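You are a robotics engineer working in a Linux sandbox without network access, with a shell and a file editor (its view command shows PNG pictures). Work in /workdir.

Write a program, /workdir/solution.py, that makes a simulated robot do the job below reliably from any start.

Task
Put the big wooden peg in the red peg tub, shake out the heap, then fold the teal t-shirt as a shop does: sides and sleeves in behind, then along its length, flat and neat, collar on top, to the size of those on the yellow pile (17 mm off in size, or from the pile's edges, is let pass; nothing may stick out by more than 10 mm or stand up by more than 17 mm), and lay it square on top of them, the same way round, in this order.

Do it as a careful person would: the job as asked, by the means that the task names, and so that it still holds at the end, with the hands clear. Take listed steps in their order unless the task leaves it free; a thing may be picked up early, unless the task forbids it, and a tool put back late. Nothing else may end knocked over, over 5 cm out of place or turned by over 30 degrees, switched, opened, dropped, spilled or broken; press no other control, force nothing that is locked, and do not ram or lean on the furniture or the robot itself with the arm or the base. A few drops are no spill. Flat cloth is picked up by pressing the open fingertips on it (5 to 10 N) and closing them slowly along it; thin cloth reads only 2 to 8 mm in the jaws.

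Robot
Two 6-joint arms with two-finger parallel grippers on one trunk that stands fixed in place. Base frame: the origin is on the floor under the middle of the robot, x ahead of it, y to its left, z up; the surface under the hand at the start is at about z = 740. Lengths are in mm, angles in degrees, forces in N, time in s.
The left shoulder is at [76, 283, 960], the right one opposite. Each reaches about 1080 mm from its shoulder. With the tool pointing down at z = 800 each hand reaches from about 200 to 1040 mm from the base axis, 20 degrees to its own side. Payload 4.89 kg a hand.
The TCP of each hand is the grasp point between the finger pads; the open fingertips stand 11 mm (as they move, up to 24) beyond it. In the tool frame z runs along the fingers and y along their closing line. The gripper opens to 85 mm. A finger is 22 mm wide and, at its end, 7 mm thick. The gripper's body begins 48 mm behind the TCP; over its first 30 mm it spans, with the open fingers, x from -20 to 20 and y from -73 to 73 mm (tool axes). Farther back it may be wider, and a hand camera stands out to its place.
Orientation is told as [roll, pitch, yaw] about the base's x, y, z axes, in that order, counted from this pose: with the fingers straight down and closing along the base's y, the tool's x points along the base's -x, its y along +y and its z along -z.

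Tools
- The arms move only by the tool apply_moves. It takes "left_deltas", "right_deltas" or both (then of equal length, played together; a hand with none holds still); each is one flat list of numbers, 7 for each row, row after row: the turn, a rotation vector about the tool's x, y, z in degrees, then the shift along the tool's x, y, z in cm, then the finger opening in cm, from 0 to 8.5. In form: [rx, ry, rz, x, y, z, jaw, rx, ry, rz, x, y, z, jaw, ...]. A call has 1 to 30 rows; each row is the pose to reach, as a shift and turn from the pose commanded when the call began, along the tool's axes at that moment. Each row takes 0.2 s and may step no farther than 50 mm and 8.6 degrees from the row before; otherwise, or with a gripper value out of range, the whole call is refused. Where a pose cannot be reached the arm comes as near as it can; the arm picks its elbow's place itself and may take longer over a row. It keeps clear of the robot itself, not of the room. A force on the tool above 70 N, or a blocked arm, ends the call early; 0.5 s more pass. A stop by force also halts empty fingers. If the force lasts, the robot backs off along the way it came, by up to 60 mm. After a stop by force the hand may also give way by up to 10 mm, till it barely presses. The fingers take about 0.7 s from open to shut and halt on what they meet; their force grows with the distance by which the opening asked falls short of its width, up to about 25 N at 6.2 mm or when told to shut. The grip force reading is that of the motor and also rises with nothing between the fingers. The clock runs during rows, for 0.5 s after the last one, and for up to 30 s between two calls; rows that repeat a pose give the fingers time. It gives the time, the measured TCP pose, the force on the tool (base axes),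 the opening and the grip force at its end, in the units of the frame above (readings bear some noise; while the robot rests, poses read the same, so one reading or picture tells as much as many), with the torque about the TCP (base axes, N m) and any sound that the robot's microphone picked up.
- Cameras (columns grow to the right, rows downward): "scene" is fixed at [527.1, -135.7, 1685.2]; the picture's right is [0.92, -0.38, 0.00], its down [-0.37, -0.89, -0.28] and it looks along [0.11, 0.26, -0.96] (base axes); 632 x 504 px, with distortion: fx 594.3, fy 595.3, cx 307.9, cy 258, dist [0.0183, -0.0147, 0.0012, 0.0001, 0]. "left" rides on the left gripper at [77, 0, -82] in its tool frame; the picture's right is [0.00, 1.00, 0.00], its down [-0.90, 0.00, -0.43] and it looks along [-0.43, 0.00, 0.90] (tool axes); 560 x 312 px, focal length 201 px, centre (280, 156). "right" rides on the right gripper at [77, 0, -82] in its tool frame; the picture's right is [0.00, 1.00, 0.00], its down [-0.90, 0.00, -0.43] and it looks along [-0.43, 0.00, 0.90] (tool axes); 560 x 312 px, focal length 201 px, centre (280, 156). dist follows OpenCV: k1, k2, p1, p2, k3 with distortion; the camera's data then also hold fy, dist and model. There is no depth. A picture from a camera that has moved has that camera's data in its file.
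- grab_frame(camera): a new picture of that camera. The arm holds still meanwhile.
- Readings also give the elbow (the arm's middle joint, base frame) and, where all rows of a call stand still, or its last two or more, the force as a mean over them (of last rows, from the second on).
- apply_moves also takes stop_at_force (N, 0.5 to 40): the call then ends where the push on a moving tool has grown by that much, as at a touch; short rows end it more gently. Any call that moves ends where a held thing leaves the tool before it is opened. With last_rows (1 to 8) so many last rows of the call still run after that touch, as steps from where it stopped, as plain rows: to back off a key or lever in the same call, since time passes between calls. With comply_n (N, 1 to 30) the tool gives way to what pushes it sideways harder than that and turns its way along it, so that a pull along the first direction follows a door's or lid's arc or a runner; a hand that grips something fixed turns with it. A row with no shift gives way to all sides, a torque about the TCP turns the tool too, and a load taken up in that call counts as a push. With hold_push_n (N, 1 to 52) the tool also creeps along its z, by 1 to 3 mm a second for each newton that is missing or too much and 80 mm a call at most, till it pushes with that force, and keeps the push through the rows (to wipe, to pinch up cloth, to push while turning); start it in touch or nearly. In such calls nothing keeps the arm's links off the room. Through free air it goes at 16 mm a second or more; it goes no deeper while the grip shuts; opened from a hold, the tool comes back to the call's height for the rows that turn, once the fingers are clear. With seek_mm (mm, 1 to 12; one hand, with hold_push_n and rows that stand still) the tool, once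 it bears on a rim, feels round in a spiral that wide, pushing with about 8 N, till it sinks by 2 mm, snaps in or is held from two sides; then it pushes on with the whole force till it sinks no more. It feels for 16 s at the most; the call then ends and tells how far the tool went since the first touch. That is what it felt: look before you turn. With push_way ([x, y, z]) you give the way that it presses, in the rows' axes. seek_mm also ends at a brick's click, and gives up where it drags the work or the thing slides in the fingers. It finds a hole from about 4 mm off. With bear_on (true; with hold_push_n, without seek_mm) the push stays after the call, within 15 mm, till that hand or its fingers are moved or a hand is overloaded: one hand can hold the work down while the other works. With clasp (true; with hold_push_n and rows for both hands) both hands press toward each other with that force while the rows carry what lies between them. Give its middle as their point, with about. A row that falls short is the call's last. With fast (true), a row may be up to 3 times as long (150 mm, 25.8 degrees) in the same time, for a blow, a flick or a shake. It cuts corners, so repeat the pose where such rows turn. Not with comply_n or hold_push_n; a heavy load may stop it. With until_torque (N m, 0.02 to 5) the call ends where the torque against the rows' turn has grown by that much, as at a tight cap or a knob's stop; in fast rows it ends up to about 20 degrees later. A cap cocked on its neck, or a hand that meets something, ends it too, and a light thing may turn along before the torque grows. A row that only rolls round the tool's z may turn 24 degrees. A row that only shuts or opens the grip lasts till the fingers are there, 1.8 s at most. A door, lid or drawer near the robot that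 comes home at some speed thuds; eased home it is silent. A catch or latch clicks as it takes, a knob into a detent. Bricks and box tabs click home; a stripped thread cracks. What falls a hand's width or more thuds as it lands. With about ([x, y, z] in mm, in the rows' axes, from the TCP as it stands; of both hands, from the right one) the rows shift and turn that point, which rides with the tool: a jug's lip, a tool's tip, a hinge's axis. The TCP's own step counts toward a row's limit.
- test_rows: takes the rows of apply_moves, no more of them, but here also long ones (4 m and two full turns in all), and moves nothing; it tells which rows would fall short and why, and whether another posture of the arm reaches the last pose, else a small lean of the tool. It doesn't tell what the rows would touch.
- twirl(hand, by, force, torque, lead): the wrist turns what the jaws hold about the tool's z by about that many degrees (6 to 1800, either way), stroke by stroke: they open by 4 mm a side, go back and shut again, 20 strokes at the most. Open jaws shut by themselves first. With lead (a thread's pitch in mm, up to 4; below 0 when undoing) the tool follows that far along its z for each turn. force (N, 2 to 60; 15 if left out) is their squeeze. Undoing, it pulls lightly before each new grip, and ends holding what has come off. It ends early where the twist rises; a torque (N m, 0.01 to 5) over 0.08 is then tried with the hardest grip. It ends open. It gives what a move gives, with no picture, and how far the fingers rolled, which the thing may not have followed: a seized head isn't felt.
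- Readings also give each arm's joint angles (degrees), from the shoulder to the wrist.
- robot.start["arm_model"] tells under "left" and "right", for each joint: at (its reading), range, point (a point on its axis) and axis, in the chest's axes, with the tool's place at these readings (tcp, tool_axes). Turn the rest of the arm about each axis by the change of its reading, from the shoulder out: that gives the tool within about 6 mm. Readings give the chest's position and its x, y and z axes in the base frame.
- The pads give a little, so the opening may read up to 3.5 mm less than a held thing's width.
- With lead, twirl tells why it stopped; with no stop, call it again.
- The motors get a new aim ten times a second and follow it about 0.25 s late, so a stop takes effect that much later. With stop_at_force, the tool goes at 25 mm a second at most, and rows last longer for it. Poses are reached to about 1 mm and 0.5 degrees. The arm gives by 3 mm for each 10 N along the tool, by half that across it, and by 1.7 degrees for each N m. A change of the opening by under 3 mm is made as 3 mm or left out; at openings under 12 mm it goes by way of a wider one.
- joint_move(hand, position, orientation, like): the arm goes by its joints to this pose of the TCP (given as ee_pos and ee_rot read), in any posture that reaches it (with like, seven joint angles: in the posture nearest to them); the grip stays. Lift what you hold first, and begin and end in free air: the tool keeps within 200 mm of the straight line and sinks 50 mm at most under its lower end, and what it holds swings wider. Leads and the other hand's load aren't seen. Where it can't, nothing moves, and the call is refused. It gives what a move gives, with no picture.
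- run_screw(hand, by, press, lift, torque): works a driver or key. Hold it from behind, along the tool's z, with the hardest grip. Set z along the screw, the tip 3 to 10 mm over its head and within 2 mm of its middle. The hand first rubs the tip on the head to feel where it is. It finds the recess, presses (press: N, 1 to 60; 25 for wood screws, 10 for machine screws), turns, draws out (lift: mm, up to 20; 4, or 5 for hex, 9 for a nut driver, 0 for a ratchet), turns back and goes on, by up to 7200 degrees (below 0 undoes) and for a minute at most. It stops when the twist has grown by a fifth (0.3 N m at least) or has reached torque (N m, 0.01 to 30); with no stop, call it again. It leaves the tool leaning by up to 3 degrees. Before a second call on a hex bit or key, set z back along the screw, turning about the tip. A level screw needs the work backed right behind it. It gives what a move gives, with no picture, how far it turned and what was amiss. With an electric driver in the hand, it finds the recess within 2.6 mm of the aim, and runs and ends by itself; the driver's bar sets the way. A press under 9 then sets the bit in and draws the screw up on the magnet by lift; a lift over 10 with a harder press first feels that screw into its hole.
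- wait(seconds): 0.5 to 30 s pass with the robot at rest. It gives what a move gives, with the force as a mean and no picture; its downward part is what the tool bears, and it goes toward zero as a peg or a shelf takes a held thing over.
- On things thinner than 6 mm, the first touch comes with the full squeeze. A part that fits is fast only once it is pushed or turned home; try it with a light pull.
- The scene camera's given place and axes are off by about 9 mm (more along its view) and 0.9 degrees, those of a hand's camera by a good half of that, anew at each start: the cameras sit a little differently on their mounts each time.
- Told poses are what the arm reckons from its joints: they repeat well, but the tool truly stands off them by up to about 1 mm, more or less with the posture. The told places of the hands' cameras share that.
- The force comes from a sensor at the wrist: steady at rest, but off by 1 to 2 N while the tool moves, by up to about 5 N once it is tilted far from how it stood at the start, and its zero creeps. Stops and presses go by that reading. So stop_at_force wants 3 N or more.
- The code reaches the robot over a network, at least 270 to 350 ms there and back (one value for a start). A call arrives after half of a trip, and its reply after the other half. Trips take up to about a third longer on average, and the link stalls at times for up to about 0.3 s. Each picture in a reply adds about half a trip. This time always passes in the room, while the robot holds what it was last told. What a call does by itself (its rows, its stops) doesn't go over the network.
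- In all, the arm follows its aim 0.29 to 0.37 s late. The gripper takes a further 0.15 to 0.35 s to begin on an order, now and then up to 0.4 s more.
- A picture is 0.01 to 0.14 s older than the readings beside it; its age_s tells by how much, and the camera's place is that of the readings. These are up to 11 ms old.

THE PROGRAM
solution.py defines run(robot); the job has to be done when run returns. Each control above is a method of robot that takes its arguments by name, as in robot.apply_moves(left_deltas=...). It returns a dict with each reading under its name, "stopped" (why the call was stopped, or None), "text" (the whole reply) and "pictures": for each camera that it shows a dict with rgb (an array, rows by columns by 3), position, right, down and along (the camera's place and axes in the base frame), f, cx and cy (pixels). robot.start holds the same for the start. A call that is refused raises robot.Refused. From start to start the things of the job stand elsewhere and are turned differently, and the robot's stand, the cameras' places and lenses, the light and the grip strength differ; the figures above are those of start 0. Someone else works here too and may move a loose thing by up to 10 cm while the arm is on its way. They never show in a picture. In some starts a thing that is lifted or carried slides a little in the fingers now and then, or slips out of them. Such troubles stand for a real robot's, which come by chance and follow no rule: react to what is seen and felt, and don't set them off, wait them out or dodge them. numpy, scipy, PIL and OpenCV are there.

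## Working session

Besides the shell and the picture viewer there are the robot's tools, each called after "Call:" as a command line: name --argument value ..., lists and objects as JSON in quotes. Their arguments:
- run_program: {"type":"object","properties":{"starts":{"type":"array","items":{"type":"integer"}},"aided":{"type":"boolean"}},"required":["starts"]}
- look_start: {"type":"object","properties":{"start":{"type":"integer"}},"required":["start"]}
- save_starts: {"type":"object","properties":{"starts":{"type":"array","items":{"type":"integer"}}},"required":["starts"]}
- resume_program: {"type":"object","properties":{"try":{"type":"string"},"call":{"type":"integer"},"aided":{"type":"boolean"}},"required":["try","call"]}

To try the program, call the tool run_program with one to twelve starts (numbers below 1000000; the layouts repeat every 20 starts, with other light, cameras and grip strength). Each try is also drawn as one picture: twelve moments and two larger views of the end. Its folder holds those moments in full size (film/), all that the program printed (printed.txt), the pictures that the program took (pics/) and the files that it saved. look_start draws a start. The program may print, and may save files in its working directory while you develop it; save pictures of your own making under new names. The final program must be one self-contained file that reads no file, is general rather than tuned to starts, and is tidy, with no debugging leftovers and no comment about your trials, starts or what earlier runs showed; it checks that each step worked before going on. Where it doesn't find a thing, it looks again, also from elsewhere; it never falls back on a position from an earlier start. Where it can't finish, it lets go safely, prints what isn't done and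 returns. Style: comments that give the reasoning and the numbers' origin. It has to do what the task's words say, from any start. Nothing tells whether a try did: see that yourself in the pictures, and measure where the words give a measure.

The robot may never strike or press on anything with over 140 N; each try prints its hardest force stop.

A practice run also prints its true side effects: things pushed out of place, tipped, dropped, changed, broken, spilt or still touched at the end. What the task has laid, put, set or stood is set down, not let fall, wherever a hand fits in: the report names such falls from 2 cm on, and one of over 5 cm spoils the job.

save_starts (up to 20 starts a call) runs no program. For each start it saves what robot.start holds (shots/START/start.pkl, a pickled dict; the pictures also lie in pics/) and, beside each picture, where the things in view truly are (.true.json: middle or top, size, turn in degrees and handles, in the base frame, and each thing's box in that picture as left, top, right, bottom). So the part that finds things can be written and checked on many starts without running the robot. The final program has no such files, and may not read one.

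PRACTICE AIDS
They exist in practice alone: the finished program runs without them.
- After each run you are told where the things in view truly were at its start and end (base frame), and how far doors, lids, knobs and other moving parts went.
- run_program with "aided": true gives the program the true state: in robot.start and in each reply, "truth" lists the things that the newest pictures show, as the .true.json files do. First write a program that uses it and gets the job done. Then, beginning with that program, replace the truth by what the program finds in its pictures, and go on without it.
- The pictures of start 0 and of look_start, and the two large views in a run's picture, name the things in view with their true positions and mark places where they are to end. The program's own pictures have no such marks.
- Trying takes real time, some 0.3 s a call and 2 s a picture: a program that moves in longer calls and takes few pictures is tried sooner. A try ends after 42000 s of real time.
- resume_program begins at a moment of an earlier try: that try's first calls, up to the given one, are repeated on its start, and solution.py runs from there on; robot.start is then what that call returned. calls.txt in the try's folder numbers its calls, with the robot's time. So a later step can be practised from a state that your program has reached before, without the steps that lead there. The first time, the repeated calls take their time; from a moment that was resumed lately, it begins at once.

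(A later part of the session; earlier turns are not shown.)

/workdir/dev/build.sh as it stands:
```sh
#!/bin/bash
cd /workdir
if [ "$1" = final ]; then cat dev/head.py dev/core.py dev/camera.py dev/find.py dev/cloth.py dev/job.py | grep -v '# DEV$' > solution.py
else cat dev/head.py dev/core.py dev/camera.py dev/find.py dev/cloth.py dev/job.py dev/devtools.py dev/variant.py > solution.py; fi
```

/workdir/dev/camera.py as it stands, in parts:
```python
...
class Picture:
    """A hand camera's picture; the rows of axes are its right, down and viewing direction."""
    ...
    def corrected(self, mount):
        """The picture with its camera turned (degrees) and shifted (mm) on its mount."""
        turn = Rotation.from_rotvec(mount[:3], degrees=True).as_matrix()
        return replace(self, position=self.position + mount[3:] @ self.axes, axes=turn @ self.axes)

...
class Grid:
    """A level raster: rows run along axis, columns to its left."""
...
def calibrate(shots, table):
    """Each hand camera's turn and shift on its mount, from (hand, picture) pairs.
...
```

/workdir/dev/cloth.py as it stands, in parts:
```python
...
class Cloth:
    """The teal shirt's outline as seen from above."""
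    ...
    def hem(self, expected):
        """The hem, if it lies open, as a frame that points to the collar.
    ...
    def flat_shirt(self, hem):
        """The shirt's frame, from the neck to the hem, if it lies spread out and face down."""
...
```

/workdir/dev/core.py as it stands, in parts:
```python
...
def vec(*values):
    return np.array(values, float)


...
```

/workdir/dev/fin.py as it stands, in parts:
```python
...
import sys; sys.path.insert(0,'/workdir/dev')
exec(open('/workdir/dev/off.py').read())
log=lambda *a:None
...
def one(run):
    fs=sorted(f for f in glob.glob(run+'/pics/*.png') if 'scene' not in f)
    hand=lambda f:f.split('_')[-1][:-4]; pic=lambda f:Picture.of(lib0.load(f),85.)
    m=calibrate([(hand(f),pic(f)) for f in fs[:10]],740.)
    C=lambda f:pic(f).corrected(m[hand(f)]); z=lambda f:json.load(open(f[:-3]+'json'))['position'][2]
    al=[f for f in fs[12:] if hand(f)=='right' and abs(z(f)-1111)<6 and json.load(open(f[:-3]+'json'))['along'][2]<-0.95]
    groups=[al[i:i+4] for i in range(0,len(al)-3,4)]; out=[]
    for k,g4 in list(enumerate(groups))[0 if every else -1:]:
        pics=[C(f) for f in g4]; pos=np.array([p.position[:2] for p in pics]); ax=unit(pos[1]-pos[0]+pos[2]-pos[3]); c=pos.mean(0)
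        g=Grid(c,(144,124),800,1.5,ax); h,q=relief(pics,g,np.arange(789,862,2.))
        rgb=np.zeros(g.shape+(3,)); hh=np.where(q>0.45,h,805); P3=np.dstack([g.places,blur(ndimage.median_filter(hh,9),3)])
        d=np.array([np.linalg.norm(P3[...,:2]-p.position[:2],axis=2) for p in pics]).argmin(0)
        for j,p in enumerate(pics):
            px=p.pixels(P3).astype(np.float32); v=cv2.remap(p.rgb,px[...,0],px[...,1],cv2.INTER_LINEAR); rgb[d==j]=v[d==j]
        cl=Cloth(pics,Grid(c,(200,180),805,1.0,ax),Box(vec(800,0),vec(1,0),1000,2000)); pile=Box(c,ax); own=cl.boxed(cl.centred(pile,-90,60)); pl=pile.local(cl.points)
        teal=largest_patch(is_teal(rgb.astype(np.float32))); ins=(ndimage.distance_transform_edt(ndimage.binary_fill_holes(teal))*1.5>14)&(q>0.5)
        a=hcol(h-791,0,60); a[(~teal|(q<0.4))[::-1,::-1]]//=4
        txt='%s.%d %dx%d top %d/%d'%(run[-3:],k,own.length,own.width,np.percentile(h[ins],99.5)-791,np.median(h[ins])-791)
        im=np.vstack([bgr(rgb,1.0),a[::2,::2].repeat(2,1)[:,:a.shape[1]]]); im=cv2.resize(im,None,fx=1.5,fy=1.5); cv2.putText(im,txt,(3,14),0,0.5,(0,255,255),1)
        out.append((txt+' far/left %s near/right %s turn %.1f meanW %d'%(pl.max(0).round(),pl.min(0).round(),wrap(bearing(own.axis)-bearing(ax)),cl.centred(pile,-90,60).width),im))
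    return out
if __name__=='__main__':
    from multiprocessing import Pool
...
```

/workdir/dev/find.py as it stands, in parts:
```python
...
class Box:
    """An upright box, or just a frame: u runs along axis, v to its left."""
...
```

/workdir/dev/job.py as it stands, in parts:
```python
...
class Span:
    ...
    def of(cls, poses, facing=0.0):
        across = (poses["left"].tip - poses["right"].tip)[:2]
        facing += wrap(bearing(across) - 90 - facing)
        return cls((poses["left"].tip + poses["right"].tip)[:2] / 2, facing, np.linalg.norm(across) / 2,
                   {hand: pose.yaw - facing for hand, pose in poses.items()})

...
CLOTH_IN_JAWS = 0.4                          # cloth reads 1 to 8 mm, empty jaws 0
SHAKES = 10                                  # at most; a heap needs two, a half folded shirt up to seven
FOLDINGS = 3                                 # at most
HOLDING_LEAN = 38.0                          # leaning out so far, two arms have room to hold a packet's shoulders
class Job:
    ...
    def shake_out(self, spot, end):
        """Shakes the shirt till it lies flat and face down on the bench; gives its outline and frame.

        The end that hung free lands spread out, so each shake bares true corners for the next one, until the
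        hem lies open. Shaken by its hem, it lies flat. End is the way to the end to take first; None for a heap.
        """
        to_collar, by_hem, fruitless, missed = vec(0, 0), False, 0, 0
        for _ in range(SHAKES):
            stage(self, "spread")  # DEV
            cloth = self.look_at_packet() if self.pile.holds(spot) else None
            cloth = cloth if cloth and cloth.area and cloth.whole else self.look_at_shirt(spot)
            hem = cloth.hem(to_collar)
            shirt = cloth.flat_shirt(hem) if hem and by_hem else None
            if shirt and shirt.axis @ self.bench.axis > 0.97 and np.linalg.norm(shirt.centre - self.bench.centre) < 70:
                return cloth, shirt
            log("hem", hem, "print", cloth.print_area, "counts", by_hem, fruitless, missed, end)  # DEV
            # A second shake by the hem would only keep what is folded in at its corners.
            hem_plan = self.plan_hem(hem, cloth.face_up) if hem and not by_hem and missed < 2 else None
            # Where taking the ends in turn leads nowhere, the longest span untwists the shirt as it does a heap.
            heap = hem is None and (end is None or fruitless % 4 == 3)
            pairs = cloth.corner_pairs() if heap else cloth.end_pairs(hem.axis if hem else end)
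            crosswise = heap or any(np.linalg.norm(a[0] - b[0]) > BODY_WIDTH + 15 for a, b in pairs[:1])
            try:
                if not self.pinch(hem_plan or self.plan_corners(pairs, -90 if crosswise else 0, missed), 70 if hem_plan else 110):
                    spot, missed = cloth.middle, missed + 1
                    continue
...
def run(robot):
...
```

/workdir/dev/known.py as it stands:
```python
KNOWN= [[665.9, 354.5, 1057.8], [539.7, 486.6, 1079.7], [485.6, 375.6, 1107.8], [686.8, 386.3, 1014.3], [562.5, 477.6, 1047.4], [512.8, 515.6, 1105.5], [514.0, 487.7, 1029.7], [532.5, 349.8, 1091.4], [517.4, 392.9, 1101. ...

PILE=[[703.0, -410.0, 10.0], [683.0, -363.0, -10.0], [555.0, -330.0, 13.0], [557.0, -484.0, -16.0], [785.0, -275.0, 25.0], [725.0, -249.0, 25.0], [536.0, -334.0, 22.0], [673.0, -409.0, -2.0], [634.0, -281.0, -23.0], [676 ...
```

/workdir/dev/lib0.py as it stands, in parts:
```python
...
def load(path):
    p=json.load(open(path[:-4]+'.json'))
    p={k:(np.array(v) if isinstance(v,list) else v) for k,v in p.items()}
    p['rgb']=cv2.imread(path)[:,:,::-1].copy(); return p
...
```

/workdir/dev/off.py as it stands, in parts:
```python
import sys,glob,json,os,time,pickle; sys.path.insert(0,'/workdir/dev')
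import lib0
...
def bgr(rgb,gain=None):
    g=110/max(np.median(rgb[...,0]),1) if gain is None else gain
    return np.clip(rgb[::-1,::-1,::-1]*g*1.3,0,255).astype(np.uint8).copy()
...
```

```bash
cd /workdir; cat dev/cloth.py
```

```text
# ---------------------------------------------------------------- reading the shirt

BODY_WIDTH, SHIRT_LENGTH, SLEEVE_SPAN = 306.0, 435.0, 470.0     # of the shirt lying flat


class Cloth:
    """The teal shirt's outline as seen from above."""

    def __init__(self, pictures, grid, tabletop):
        self.pictures, self.grid = pictures, grid
        self.rgb, seen = top_view(pictures, grid)
        teal = is_teal(self.rgb) & seen
        self.area = teal.sum() * grid.step ** 2
        if self.area < 5000:
            self.area = 0
            return
        # The white sun on its front is 2 to 3 times as bright as the cloth, and has at most 1.25 times
        # as much red as blue; the pale board has 1.4 times. A bright floor can look the same.
        light = self.rgb.sum(axis=2)
        hull = cv2.fillConvexPoly(np.zeros(grid.shape, np.uint8), cv2.convexHull(np.argwhere(largest_patch(teal))[:, ::-1].astype(np.int32)), 1)
        sun = (~teal & (light > 1.7 * np.median(light[teal])) & (self.rgb[..., 0] < 1.32 * self.rgb[..., 2])
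               & (hull > 0) & tabletop.grown(-8).holds(grid.places))
        self.mask = largest_patch(teal | ndimage.binary_dilation(sun, iterations=2) & (hull > 0))
        self.face_up = largest_patch(sun & self.mask).sum() * grid.step ** 2 > 300      # the whole disc has 1800 mm2
        self.print_area = largest_patch(sun & self.mask).sum() * grid.step ** 2  # DEV
        self.whole = not (ndimage.binary_dilation(self.mask) & ~ndimage.binary_erosion(seen)).any()
        rim = cv2.findContours(self.mask.astype(np.uint8), cv2.RETR_EXTERNAL, cv2.CHAIN_APPROX_NONE)[0][0]
        rim = ndimage.gaussian_filter1d(grid.place(rim[:, 0, ::-1]), 1.0, axis=0, mode="wrap")
        way = np.r_[0, np.cumsum(np.linalg.norm(np.diff(rim, axis=0), axis=1))]
        self.points = np.stack([np.interp(np.arange(0, way[-1], 2.0), way, xy) for xy in rim.T], axis=1)
        self.middle = (self.points.min(axis=0) + self.points.max(axis=0)) / 2

    def covers(self, places):
        cells = np.moveaxis(self.grid.cell(places), -1, 0)
        return ndimage.map_coordinates(self.mask, cells, order=0)

    def share(self, frame, us, vs):
        """Which part of a rectangle in a frame is covered."""
        u, v = np.meshgrid(np.arange(*us, 5.0), np.arange(*vs, 5.0))
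        return self.covers(frame.place(u[..., None], v[..., None])).mean()

    def corners(self):
        """Outward corners as (place, direction, sharpness); a right angle has a sharpness of 15."""
        bulge = self.points - (np.roll(self.points, 11, axis=0) + np.roll(self.points, -11, axis=0)) / 2
        sharpness = np.linalg.norm(bulge, axis=1) * self.covers(self.points - bulge)
        peaks = (sharpness > 6) & (sharpness == ndimage.maximum_filter1d(sharpness, 21, mode="wrap"))
        return [(self.points[k], unit(bulge[k]), sharpness[k]) for k in np.flatnonzero(peaks)]

    def corner_pairs(self):
        """Pairs of corners, first those most likely to be the sleeves: sharp and far apart."""
        def merit(pair):
            (a, _, sharp_a), (b, _, sharp_b) = pair
            return np.linalg.norm(a - b) + 4 * (sharp_a + sharp_b)

        return sorted(combinations(self.corners(), 2), key=merit, reverse=True)

    def end_pairs(self, way):
        """Pairs of corners, first those that bound the end of the cloth that lies that way."""
        def merit(pair):
            return sum(place @ heading(bearing(way) + turn) + 2 * sharpness for (place, _, sharpness), turn in zip(pair, (50, -50)))

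        return sorted((pair for pair in permutations(self.corners(), 2) if np.linalg.norm(pair[0][0] - pair[1][0]) > 95),
                      key=merit, reverse=True)

    def hem(self, expected):
        """The hem, if it lies open, as a frame that points to the collar.

        It is the straight edge between two corners behind which the cloth is one body wide.
        A side can look much the same, so the expected direction of the collar decides close calls.
        So can the edge of a shirt that lies folded in two, but that covers less than 280 mm of the body.
        """
        best = (0.75, None)
        for (a, _, _), (b, _, _) in self.corner_pairs() if self.area > 280 * BODY_WIDTH else ():
            width, axis = np.linalg.norm(a - b), left_of(unit(a - b))
            hem = Box((a + b) / 2, axis if axis @ (self.middle - a) > 0 else -axis, width=width)
            if 250 < width < 325 and hem.local(self.points)[:, 0].min() > -28:
                beside = max(self.share(hem, (20, 110), vs) for vs in ((-205, -175), (175, 205)))
                score = (min(self.share(hem, us, (-130, 131)) for us in ((18, 45), (45, 150)))
                         - beside - abs(width - 292) / 300 + 0.15 * (hem.axis @ expected))
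                best = max(best, (score, hem), key=lambda entry: entry[0])
        return best[1]

    def neck(self, frame):
        """The middle between the collar's tips, given a frame whose u runs from the collar to the hem.

        The tips are the ends of the convex hull's edge that bridges the neck.
        """
        local = frame.local(self.points)
        hull = cv2.approxPolyDP(cv2.convexHull(local.astype(np.float32)), 1.5, True)[:, 0]
        middle = (local[:, 0].min() + local[:, 0].max()) / 2
        for a, b in zip(hull, np.roll(hull, 1, axis=0)):
            if a[0] < middle and a[1] * b[1] <= 0 and 75 < np.linalg.norm(a - b) < 135:
                return frame.place(*(a + b) / 2)
        return None

    def from_collar(self, frame):
        """The frame, shifted along its axis so that u counts from the collar's tips, 52 mm to either side."""
        local = frame.local(self.points)
        tips = [local[np.abs(local[:, 1] - side * 50) < 25, 0].min(initial=40) for side in (1, -1)]
        return replace(frame, centre=frame.place(np.mean(tips), 0))

    def edge(self, frame, side, start, end):
        """The outermost point (u, distance from the middle line) on one side, between two values of u."""
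        local = frame.local(self.points) * (1, side)
        local = local[(local[:, 0] >= start) & (local[:, 0] <= end)]
        return local[np.argmax(local[:, 1])] if len(local) else vec(start, 0)

    def end(self, frame, v):
        """The largest u of the cloth, in a strip as wide as a finger."""
        local = frame.local(self.points)
        return local[np.abs(local[:, 1] - v) < 11, 0].max(initial=-40)

    def sides(self, frame, us):
        """How far the cloth reaches to the left and to the right of the middle line, at each value of u."""
        return np.array([[self.edge(frame, side, u - 8, u + 8)[1] for u in us] for side in (1, -1)])

    def centred(self, frame, start, end):
        """The frame, shifted and turned onto the cloth's middle line between two values of u."""
        us = np.linspace(start, end, 12)
        left, right = self.sides(frame, us)
        slope, offset = np.polyfit(us, (left - right) / 2, 1)
        return Box(frame.place(0, offset), heading(bearing(frame.axis) + math.degrees(slope)), width=np.mean(left + right))

    def boxed(self, frame):
        """The box round the cloth that has the frame's axis."""
        local = frame.local(self.points)
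        return Box(frame.place(*(local.min(axis=0) + local.max(axis=0)) / 2), frame.axis, *np.ptp(local, axis=0))

    def flat_shirt(self, hem):
        """The shirt's frame, from the neck to the hem, if it lies spread out and face down."""
        neck = self.neck(Box(hem.centre, -hem.axis))
        if neck is None or self.face_up:
            return None
        shirt = Box(neck, unit(hem.centre - neck), np.linalg.norm(hem.centre - neck))
        body = np.array([[self.edge(shirt, side, u, u + 10)[1] for side in (1, -1)] for u in range(210, 391, 30)])
        shoulders = [self.edge(shirt, side, 40, 90)[1] for side in (1, -1)]
        log("flat?", round(shirt.length), body.round().T.tolist(), np.round(shoulders), round(bearing(shirt.axis), 1), round(bearing(-hem.axis), 1))  # DEV
        # A sleeve with a rumpled cuff still reaches 188 mm from the middle here, one that has flopped over less than 180.
        spread = (abs(shirt.length - SHIRT_LENGTH) < 30 and body.sum(axis=1).mean() > BODY_WIDTH - 8
                  and body.min() > BODY_WIDTH / 2 - 20 and min(shoulders) > 183)
        return shirt if spread else None

    def standing_up(self, base):
        """How far the highest part stands above the cloth's usual height, and where. Heights blur within 16 mm of the outline."""
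        grid = replace(self.grid, half=(120, 105), step=1.5)
        heights, score = relief(self.pictures, grid, base + np.arange(0, 75, 2.0))
        inside = ndimage.distance_transform_edt(self.mask) * self.grid.step > 16
        sure = ndimage.map_coordinates(inside, np.moveaxis(self.grid.cell(grid.places), -1, 0), order=0) & (score > 0.5)
        if not sure.any():
            return 0.0, self.middle
        usual, top = np.percentile(heights[sure], (50, 99))
        return top - usual, np.median(grid.places[sure & (heights >= top)], axis=0)
```

```bash
cd /workdir; OMP_NUM_THREADS=1 timeout 570 python3 dev/fin.py 034 all 2>&1 | cut -c1-220 | tail -40; nproc
```

```text
364.0 233x185 top 36/30 far/left [127.  92.] near/right [-107.  -94.] turn -1.7 meanW 181
365.0 213x177 top 36/32 far/left [110.  79.] near/right [-102.  -98.] turn 1.0 meanW 175
365.1 217x180 top 36/30 far/left [115.  81.] near/right [-101.  -99.] turn 0.8 meanW 176
365.2 218x180 top 36/30 far/left [116.  83.] near/right [-100.  -98.] turn 1.7 meanW 176
365.3 218x180 top 36/32 far/left [116.  82.] near/right [-100.  -99.] turn 1.0 meanW 176
365.4 223x183 top 34/28 far/left [113.  86.] near/right [-111. -100.] turn -1.5 meanW 176
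366.0 226x185 top 36/28 far/left [115.  96.] near/right [-112.  -90.] turn 0.7 meanW 182
367.0 229x198 top 36/26 far/left [119.  85.] near/right [-111. -113.] turn -0.5 meanW 193
368.0 241x197 top 30/26 far/left [121. 121.] near/right [-119.  -84.] turn 5.6 meanW 189
368.1 241x197 top 30/24 far/left [121. 121.] near/right [-119.  -84.] turn 5.8 meanW 189
368.2 233x190 top 34/26 far/left [117.  93.] near/right [-116.  -99.] turn 1.0 meanW 185
369.0 227x190 top 36/28 far/left [128. 108.] near/right [-101.  -86.] turn 3.1 meanW 186
370.0 217x178 top 46/32 far/left [108.  90.] near/right [-110.  -90.] turn -1.5 meanW 173
370.1 222x179 top 46/30 far/left [115.  90.] near/right [-109.  -91.] turn -1.9 meanW 176
370.2 223x180 top 44/28 far/left [118.  90.] near/right [-107.  -93.] turn -2.5 meanW 177
370.3 223x179 top 44/28 far/left [118.  92.] near/right [-107.  -93.] turn -3.1 meanW 178
370.4 226x196 top 42/28 far/left [112.  88.] near/right [-116. -110.] turn 1.6 meanW 190
370.5 226x195 top 42/28 far/left [113.  88.] near/right [-116. -109.] turn 1.5 meanW 190
371.0 233x196 top 36/28 far/left [118. 100.] near/right [-115.  -96.] turn -0.7 meanW 191
372.0 236x185 top 36/26 far/left [116.  96.] near/right [-116.  -95.] turn -3.1 meanW 182
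373.0 232x192 top 34/26 far/left [117. 105.] near/right [-114.  -92.] turn 2.6 meanW 187
373.1 233x195 top 34/26 far/left [122. 105.] near/right [-113.  -91.] turn 1.6 meanW 189
373.2 236x194 top 34/24 far/left [126. 105.] near/right [-111.  -90.] turn 1.2 meanW 190
374.0 227x188 top 36/26 far/left [112.  91.] near/right [-114. -103.] turn -2.3 meanW 185
374.1 231x189 top 34/26 far/left [117.  91.] near/right [-112. -103.] turn -2.1 meanW 187
374.2 232x190 top 34/26 far/left [121.  91.] near/right [-110. -101.] turn -1.9 meanW 188
375.0 239x195 top 40/28 far/left [122.  94.] near/right [-118. -101.] turn -0.9 meanW 193
2
```

View /workdir/v/a.png

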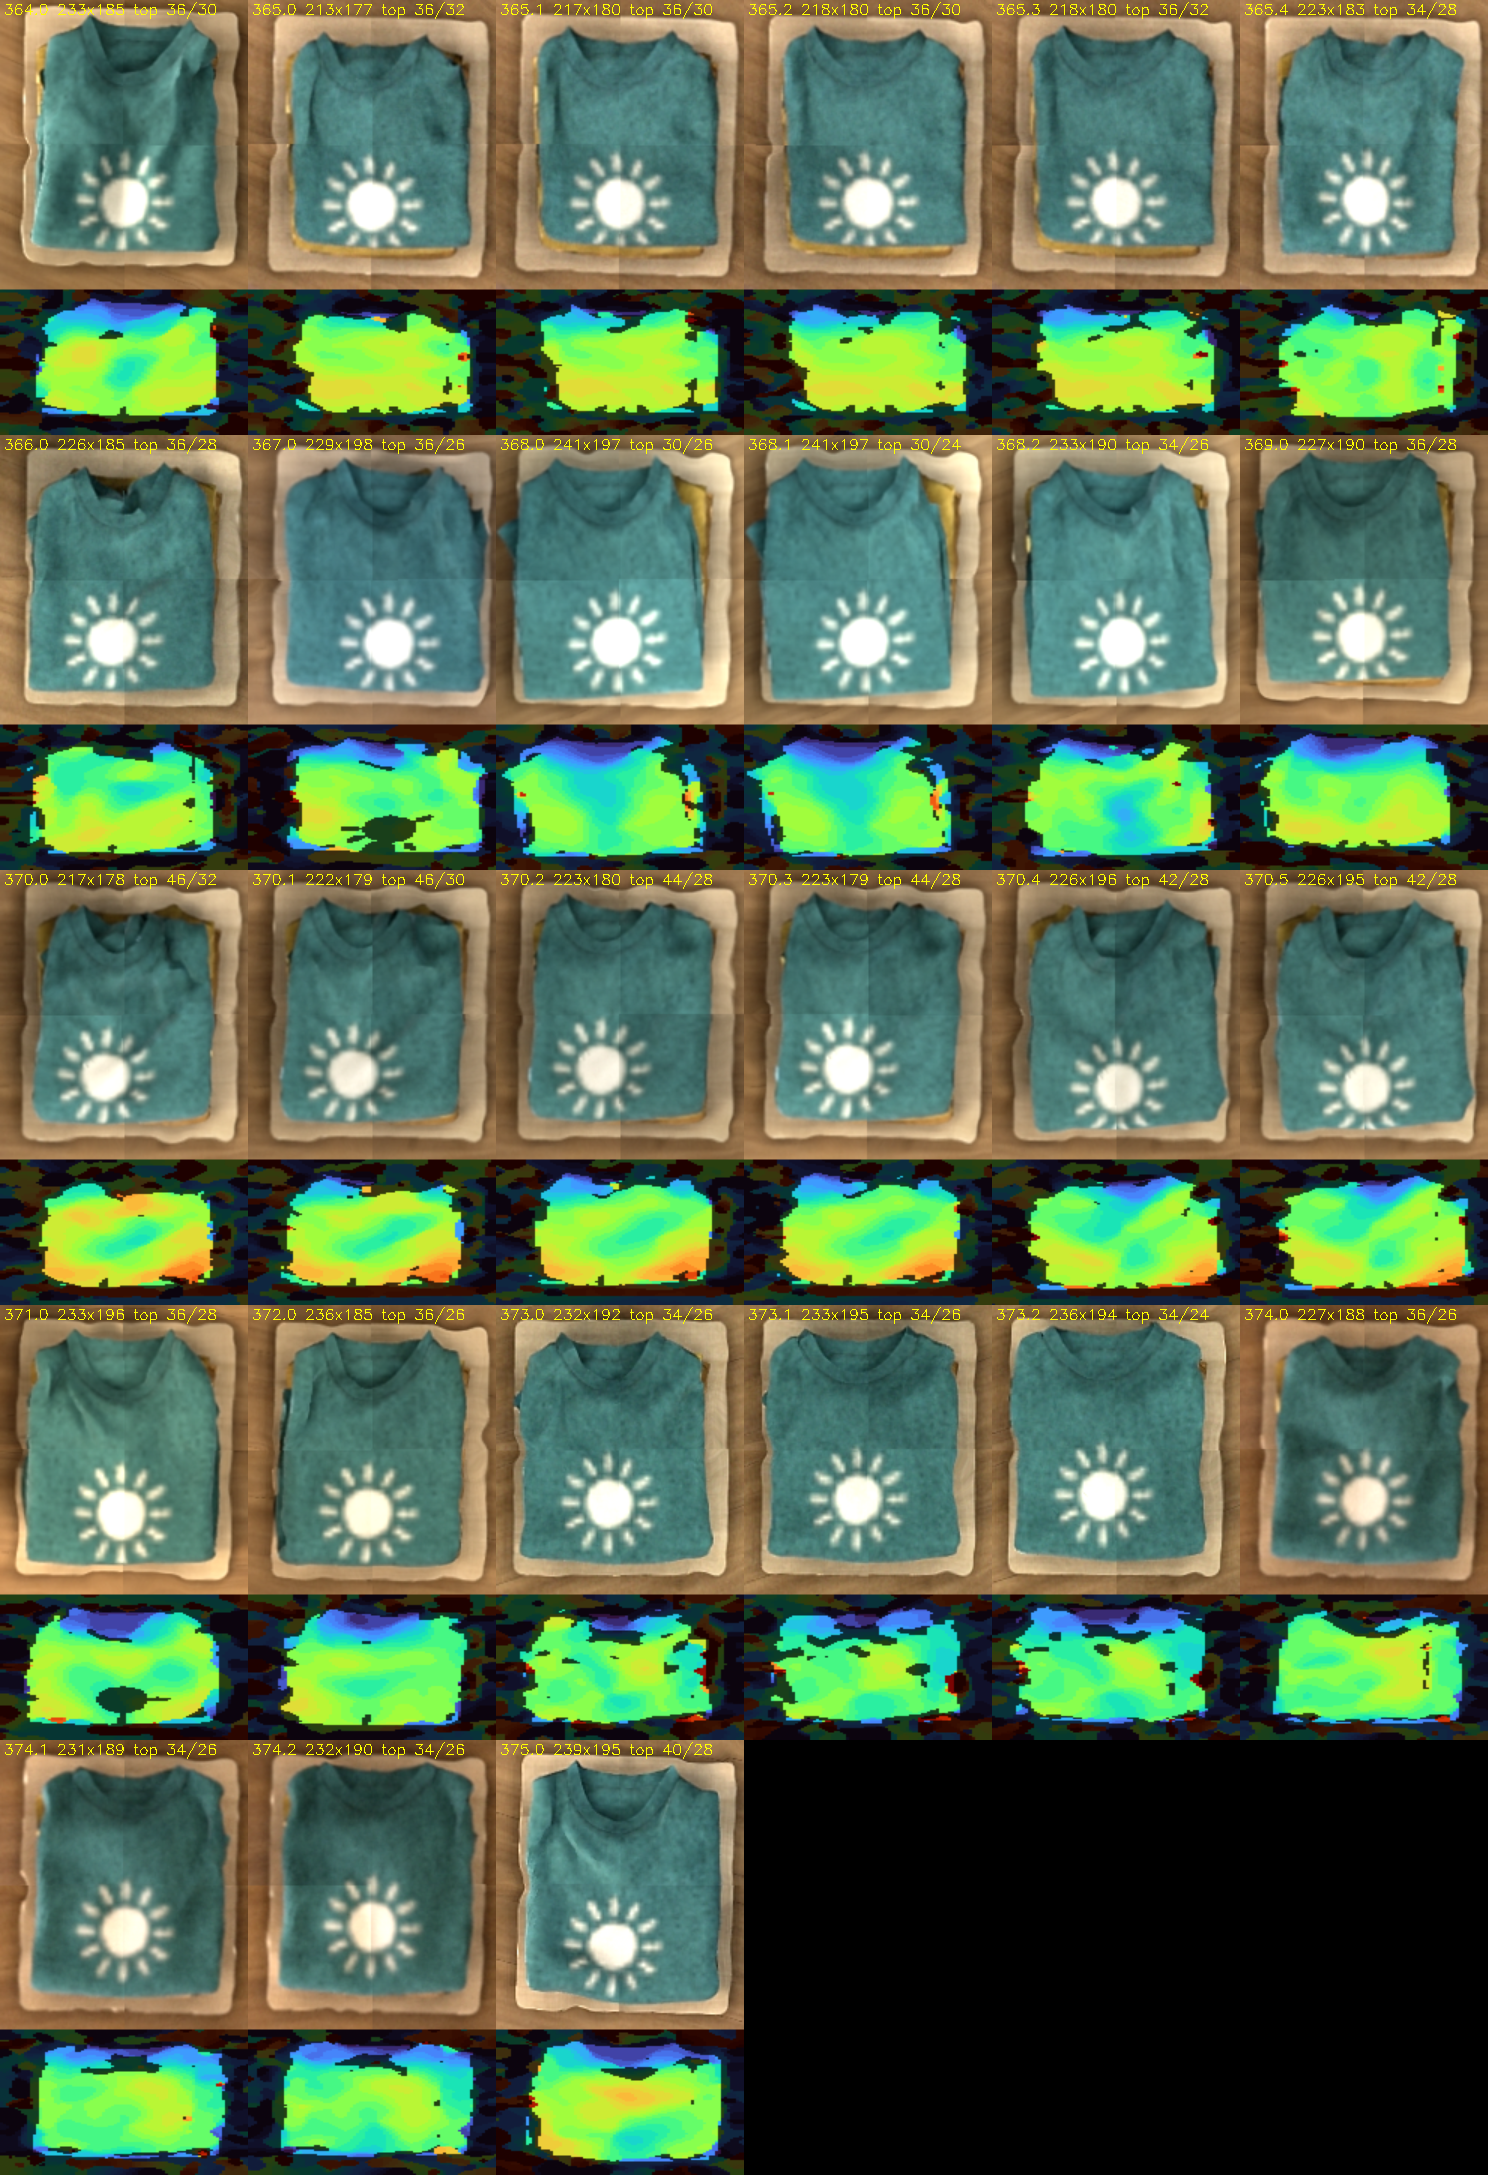

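View /workdir/runs/034_start370/film.png

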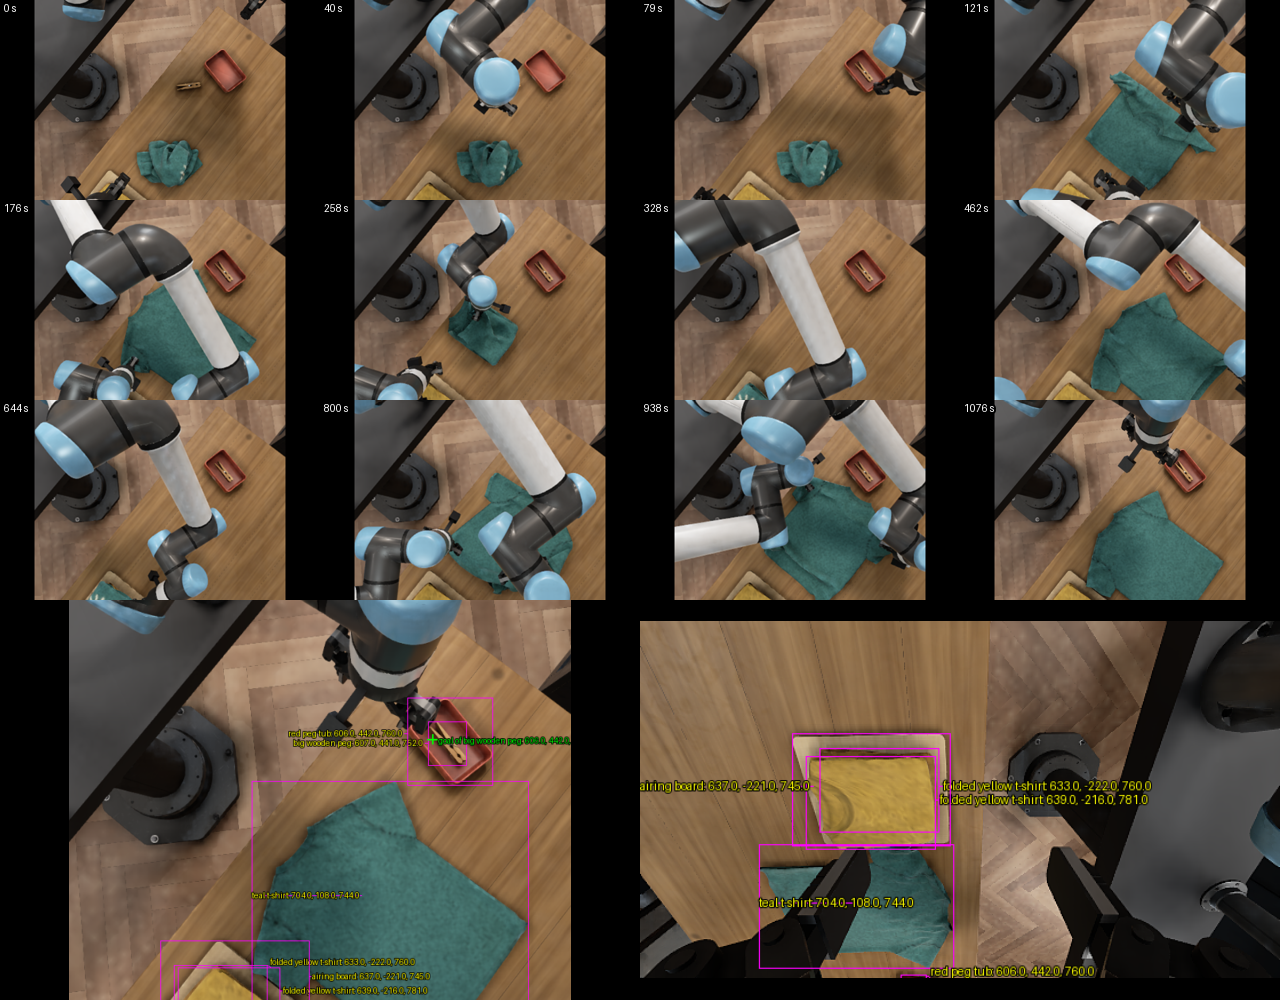

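```bash
cd /workdir; cat dev/off.py | head -40; cat > dev/looks.py <<'EOF'
# looks.py PRE starts [from]: every two-handed look at the shirt of tidy runs, with the flat test's numbers
import sys; sys.path.insert(0,'/workdir/dev')
exec(open('/workdir/dev/off.py').read())
LOG=[]
log=lambda *a:LOG.append(a)
def one(run):
    fs=sorted(f for f in glob.glob(run+'/pics/*.png') if 'scene' not in f)
    hand=lambda f:f.split('_')[-1][:-4]; pic=lambda f:Picture.of(lib0.load(f),85.)
    m=calibrate([(hand(f),pic(f)) for f in fs[:10]],740.)
    C=lambda f:pic(f).corrected(m[hand(f)]); J=lambda f:json.load(open(f[:-3]+'json'))
    out=[]
    for a,b in zip(fs[12:],fs[13:]):
        if hand(a)=='left' and hand(b)=='right' and abs(J(a)['position'][2]-1140)<4 and abs(J(b)['position'][2]-1140)<4:
            pics=[C(a),C(b)]; c=(pics[0].position[:2]+pics[1].position[:2])/2
            cl=Cloth(pics,Grid(c,(400,340),743,1.5),Box(vec(800,0),vec(1,0),1000,2000))
            if not cl.area: continue
            LOG.clear(); hem=cl.hem(vec(-1,0)); ok=cl.flat_shirt(hem) if hem else None
            tag='%s #%s'%(run[-3:],os.path.basename(a)[:3])
            txt=tag+' A%d hem %s flat %s %s'%(cl.area/1000,hem and round(hem.width),bool(ok),LOG[-1][1:] if LOG else '')
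            im=bgr(cl.rgb,1.0)[60:-60,30:-30]; im=cv2.resize(np.ascontiguousarray(im),None,fx=0.62,fy=0.62); cv2.putText(im,tag+(' FLAT' if ok else ' hem' if hem else ''),(3,14),0,0.5,(0,255,255),1)
            out.append((txt,im))
    return out
if __name__=='__main__':
    import os
    from multiprocessing import Pool
    runs=[r for s in sys.argv[2].split(',') for r in glob.glob(f'/workdir/runs/{sys.argv[1]}_start{s}')]
    with Pool(2) as p: R=sum(p.map(one,runs),[])
    for t,_ in R: print(t)
    tiles=[im for _,im in R]; n=6
    cv2.imwrite('/workdir/v/a.png',np.vstack([np.hstack(tiles[i:i+n]+[tiles[0]*0]*(n-len(tiles[i:i+n]) if len(tiles)>n else 0)) for i in range(0,len(tiles),n)]))
EOF
OMP_NUM_THREADS=1 timeout 570 python3 dev/looks.py 034 370,368 2>&1 | cut -c1-260 | tail -40
```

```text
import sys,glob,json,os,time,pickle; sys.path.insert(0,'/workdir/dev')
import lib0
from lib0 import sheet
for f in ('core','camera','find','cloth'):
    if os.path.exists(f'/workdir/dev/{f}.py'): exec(open(f'/workdir/dev/{f}.py').read())
def log(*a): print(*a)
np.set_printoptions(suppress=True,linewidth=200)
RUNS=sorted(glob.glob('/workdir/runs/01[01]_start*'),key=lambda s:s[-3:])
def P(run,tag,hand,jaw=85,mounts=None):
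    d=lib0.load(f'{run}/{tag}_{hand}.png'); p=Picture.of(d,jaw)
    return p if mounts is None else p.corrected(mounts[hand])
def TR(run,tag,hand): return json.load(open(f'{run}/{tag}_{hand}.json'))['truth']
def bgr(rgb,gain=None):
    g=110/max(np.median(rgb[...,0]),1) if gain is None else gain
    return np.clip(rgb[::-1,::-1,::-1]*g*1.3,0,255).astype(np.uint8).copy()
def K(f):
    d=lib0.load(f); return Picture.of(d,d['jaw']).corrected(d['mount'])
def sweep(pics,grid,zs,win=7,pairs=None):
    cost=[]
    for z in zs:
        vs=[]
        for p in pics:
            rgb,ok=replace(grid,z=z).view(p); L=np.log(rgb.sum(2)+20); L=blur(L,0.7/grid.step)-blur(L,4/grid.step); vs.append((L,ok))
        s=0; n=1e-6
        for i,j in pairs or combinations(range(len(pics)),2):
            a,b=vs[i][0],vs[j][0]; ok=vs[i][1]&vs[j][1]; w=win/grid.step
            a=np.tanh(a/0.03); b=np.tanh(b/0.03)
            s=s+ok*blur(a*b,w)/np.sqrt(blur(a*a,w)*blur(b*b,w)+1e-9); n=n+ok
        cost.append(s/n)
    cost=np.array(cost); return np.array(zs)[cost.argmax(0)],cost.max(0)
def hcol(h,lo,hi): return cv2.applyColorMap(np.clip((h[::-1,::-1]-lo)*255/(hi-lo),0,255).astype(np.uint8),cv2.COLORMAP_TURBO)
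370 #055 A27 hem None flat False 
370 #074 A99 hem 296 flat False (288, [[175.0, 167.0, 159.0, 149.0, 0.0, 0.0, 0.0], [146.0, 150.0, 148.0, -65.0, 0.0, 0.0, 0.0]], array([280., 175.]), -83.5, -89.3)
370 #092 A143 hem 296 flat True (438, [[159.0, 158.0, 158.0, 157.0, 156.0, 155.0, 152.0], [159.0, 159.0, 160.0, 160.0, 160.0, 160.0, 157.0]], array([208., 208.]), 4.9, 3.8)
370 #212 A88 hem None flat False 
370 #225 A136 hem 273 flat True (431, [[149.0, 151.0, 151.0, 151.0, 151.0, 152.0, 152.0], [161.0, 161.0, 160.0, 160.0, 160.0, 160.0, 150.0]], array([196., 242.]), -0.1, -2.3)
370 #240 A138 hem 310 flat True (437, [[163.0, 162.0, 163.0, 163.0, 162.0, 163.0, 161.0], [153.0, 153.0, 152.0, 153.0, 151.0, 151.0, 152.0]], array([210., 195.]), -2.0, -2.0)
370 #333 A100 hem None flat False 
370 #345 A129 hem 268 flat False (439, [[153.0, 150.0, 148.0, 147.0, 143.0, 141.0, 140.0], [146.0, 146.0, 146.0, 146.0, 145.0, 144.0, 141.0]], array([169., 192.]), -1.2, -1.6)
370 #369 A122 hem None flat False 
370 #397 A116 hem 266 flat False 
370 #436 A133 hem 296 flat True (406, [[148.0, 148.0, 146.0, 141.0, 149.0, 149.0, 150.0], [171.0, 173.0, 175.0, 175.0, 172.0, 162.0, 159.0]], array([203., 245.]), -94.2, -91.2)
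368 #055 A27 hem None flat False 
368 #074 A103 hem 301 flat False 
368 #090 A148 hem 286 flat True (434, [[159.0, 157.0, 157.0, 157.0, 157.0, 157.0, 154.0], [161.0, 161.0, 161.0, 162.0, 164.0, 165.0, 165.0]], array([227., 230.]), -0.1, -0.2)
368 #162 A42 hem None flat False 
368 #171 A42 hem None flat False 
368 #185 A104 hem None flat False 
368 #198 A141 hem 314 flat False 
368 #212 A145 hem 306 flat True (437, [[157.0, 155.0, 155.0, 156.0, 156.0, 156.0, 156.0], [163.0, 162.0, 162.0, 161.0, 160.0, 159.0, 157.0]], array([214., 217.]), 2.8, 1.7)
368 #296 A98 hem None flat False 
368 #310 A130 hem 285 flat True (429, [[149.0, 147.0, 147.0, 146.0, 146.0, 146.0, 145.0], [158.0, 160.0, 162.0, 164.0, 163.0, 164.0, 162.0]], array([209., 190.]), 3.4, 2.6)
368 #324 A138 hem 309 flat True (437, [[159.0, 160.0, 162.0, 162.0, 161.0, 160.0, 159.0], [156.0, 157.0, 157.0, 156.0, 156.0, 156.0, 155.0]], array([209., 201.]), -0.7, -1.4)
```

```bash
cd /workdir; python3 - <<'EOF'
import json,glob,os
fs=sorted(f for f in glob.glob('/workdir/runs/034_start370/pics/*.json') if 'scene' not in f)
for f in fs:
    j=json.load(open(f)); n=os.path.basename(f)
    if int(n[:3])>320: print(n[:-5], [round(x) for x in j['position']], end=' | ')
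EOF
sed -i "s/abs(J(a)\['position'\]\[2\]-1140)<4 and abs(J(b)\['position'\]\[2\]-1140)<4/1130<J(a)['position'][2]<1270 and abs(J(b)['position'][2]-J(a)['position'][2])<30/" dev/looks.py; OMP_NUM_THREADS=1 timeout 570 python3 dev/looks.py 034 370,365 2>&1 | cut -c1-260 | tail -40
```

```text
321_right [543, -160, 1110] | 333_left [648, 353, 1139] | 334_right [646, -50, 1140] | 345_left [648, 353, 1139] | 346_right [646, -51, 1139] | 358_left [644, 354, 1135] | 359_right [645, -52, 1139] | 369_left [673, 375, 1138] | 370_right [674, -31, 1139] | 383_left [643, 354, 1134] | 384_right [646, -50, 1139] | 397_left [644, 354, 1137] | 398_right [646, -50, 1140] | 410_left [645, 354, 1136] | 411_right [645, -53, 1139] | 424_left [644, 355, 1136] | 425_right [646, -50, 1140] | 436_left [644, 354, 1136] | 437_right [645, -52, 1140] | 370 #055 A27 hem None flat False 
370 #074 A99 hem 296 flat False (288, [[175.0, 167.0, 159.0, 149.0, 0.0, 0.0, 0.0], [146.0, 150.0, 148.0, -65.0, 0.0, 0.0, 0.0]], array([280., 175.]), -83.5, -89.3)
370 #092 A143 hem 296 flat True (438, [[159.0, 158.0, 158.0, 157.0, 156.0, 155.0, 152.0], [159.0, 159.0, 160.0, 160.0, 160.0, 160.0, 157.0]], array([208., 208.]), 4.9, 3.8)
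370 #190 A41 hem None flat False 
370 #212 A88 hem None flat False 
370 #225 A136 hem 273 flat True (431, [[149.0, 151.0, 151.0, 151.0, 151.0, 152.0, 152.0], [161.0, 161.0, 160.0, 160.0, 160.0, 160.0, 150.0]], array([196., 242.]), -0.1, -2.3)
370 #240 A138 hem 310 flat True (437, [[163.0, 162.0, 163.0, 163.0, 162.0, 163.0, 161.0], [153.0, 153.0, 152.0, 153.0, 151.0, 151.0, 152.0]], array([210., 195.]), -2.0, -2.0)
370 #311 A44 hem None flat False 
370 #333 A100 hem None flat False 
370 #345 A129 hem 268 flat False (439, [[153.0, 150.0, 148.0, 147.0, 143.0, 141.0, 140.0], [146.0, 146.0, 146.0, 146.0, 145.0, 144.0, 141.0]], array([169., 192.]), -1.2, -1.6)
370 #358 A122 hem None flat False 
370 #369 A122 hem None flat False 
370 #383 A135 hem 304 flat True (416, [[145.0, 145.0, 146.0, 146.0, 146.0, 145.0, 149.0], [158.0, 159.0, 159.0, 161.0, 162.0, 162.0, 163.0]], array([212., 196.]), -1.6, 0.6)
370 #397 A116 hem 266 flat False 
370 #410 A129 hem 283 flat False (390, [[168.0, 170.0, 170.0, 172.0, 167.0, 161.0, 147.0], [155.0, 155.0, 153.0, 151.0, 144.0, 142.0, 128.0]], array([226., 222.]), -92.0, -95.5)
370 #424 A126 hem 296 flat False (419, [[139.0, 140.0, 142.0, 144.0, 144.0, 144.0, 143.0], [153.0, 154.0, 154.0, 155.0, 152.0, 148.0, 148.0]], array([199., 206.]), 2.3, -1.3)
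370 #436 A133 hem 296 flat True (406, [[148.0, 148.0, 146.0, 141.0, 149.0, 149.0, 150.0], [171.0, 173.0, 175.0, 175.0, 172.0, 162.0, 159.0]], array([203., 245.]), -94.2, -91.2)
365 #055 A27 hem None flat False 
365 #074 A98 hem 296 flat False 
365 #092 A142 hem 308 flat True (434, [[164.0, 163.0, 163.0, 162.0, 161.0, 160.0, 158.0], [155.0, 156.0, 156.0, 158.0, 159.0, 160.0, 161.0]], array([232., 199.]), 2.3, 2.1)
365 #190 A31 hem None flat False 
365 #212 A100 hem 288 flat False 
365 #226 A133 hem 300 flat True (434, [[156.0, 157.0, 157.0, 157.0, 157.0, 157.0, 154.0], [153.0, 153.0, 153.0, 152.0, 152.0, 153.0, 154.0]], array([198., 198.]), -0.6, -0.8)
```

View /workdir/v/a.png

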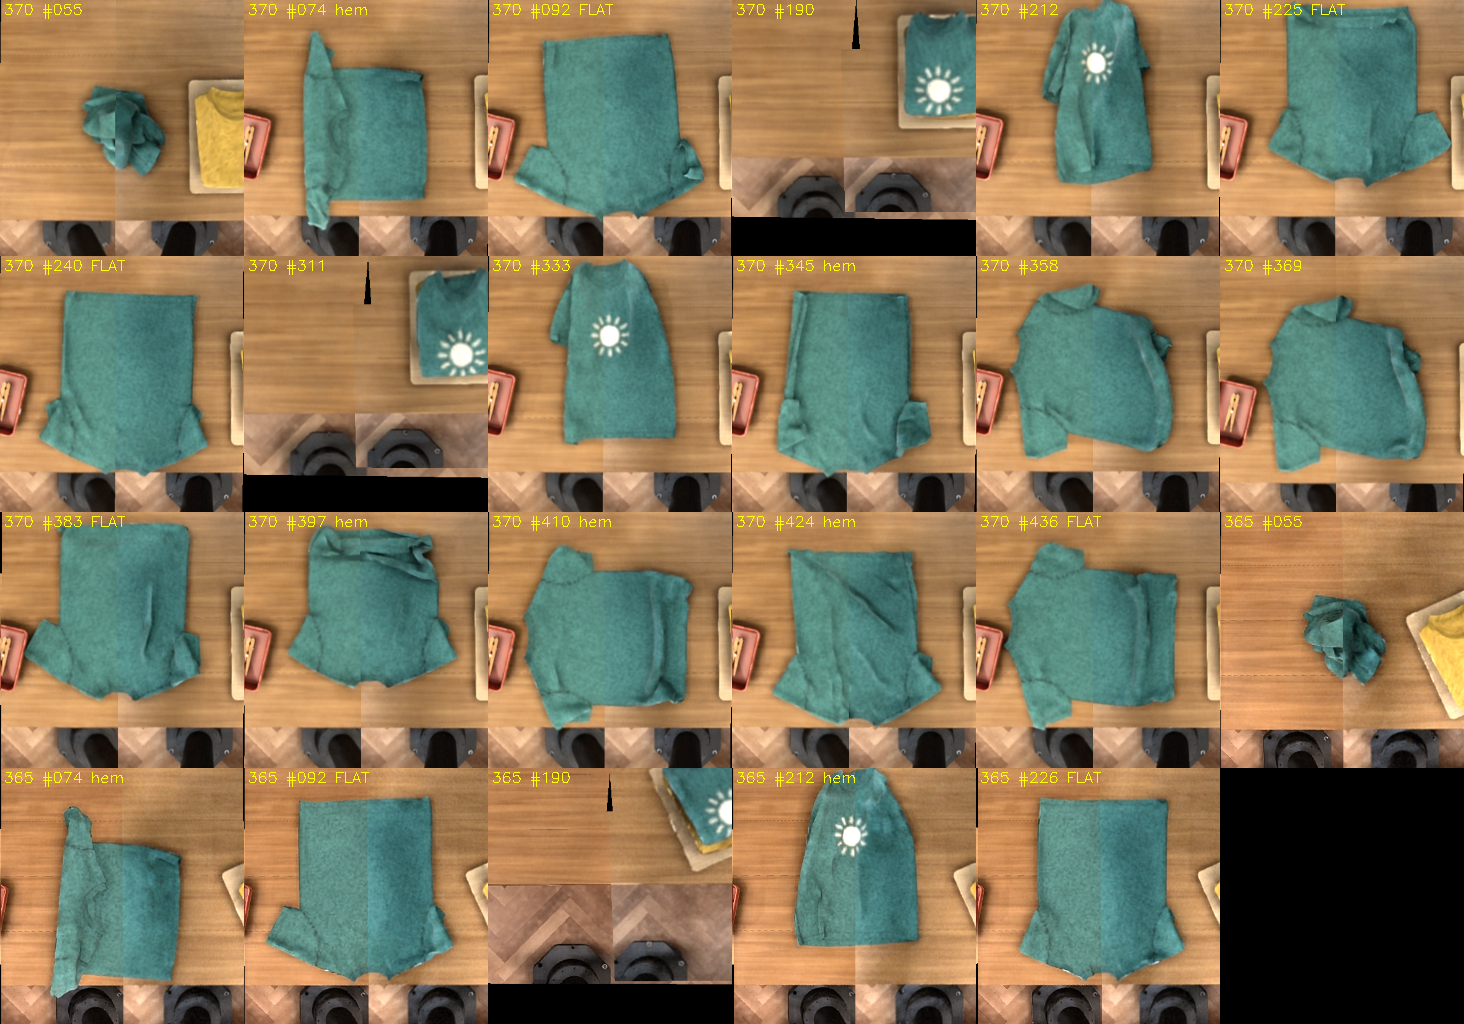

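```bash
cd /workdir; cmp solution.py dev/final_034.txt && echo same; python3 - <<'EOF'
p='dev/job.py'
s=open(p).read()
def rep(a,b):
    global s
    if b in s: print('already',b[:40]); return
    assert s.count(a)==1,a
    s=s.replace(a,b)
rep("SHAKES = 10                                  # at most; a heap needs two, a half folded shirt up to seven",
    "SHAKES = 18                                  # at most; a heap needs two, a folded shirt two more for each bad landing")
rep("FOLDINGS = 3                                 # at most","FOLDINGS = 4                                 # at most")
rep("        for _ in range(SHAKES):\n","        for shakes_left in reversed(range(SHAKES + 1)):\n")
rep('''                return cloth, shirt
            log("hem", hem,''','''                return cloth, shirt
            if not shakes_left:
                break
            log("hem", hem,''')
open(p,'w').write(s)
EOF
bash dev/build.sh final; cp solution.py dev/final_035.txt; diff solution.py dev/final_034.txt; grep -c DEV solution.py; timeout 500 python3 dev/dry.py 10 16 2>&1 | cut -c1-200 | head -20
```

```text
same
884,885c884,885
< SHAKES = 18                                  # at most; a heap needs two, a folded shirt two more for each bad landing
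< FOLDINGS = 4                                 # at most
---
> SHAKES = 10                                  # at most; a heap needs two, a half folded shirt up to seven
> FOLDINGS = 3                                 # at most
1315c1315
<         for shakes_left in reversed(range(SHAKES + 1)):
---
>         for _ in range(SHAKES):
1322,1323d1321
<             if not shakes_left:
<                 break
0
The shirt lies on the pile, 223 by 180 mm: 10 mm off in size, 7 mm off the pile's edges, 0 mm sticking out, 10 mm standing up.
L16 done t 316 calls 113 cpu 14 clr 56 [] [] 0
The shirt lies on the pile, 223 by 180 mm: 10 mm off in size, 7 mm off the pile's edges, 0 mm sticking out, 10 mm standing up.
L10 done t 304 calls 112 cpu 15 clr 57 [] [] 0
```

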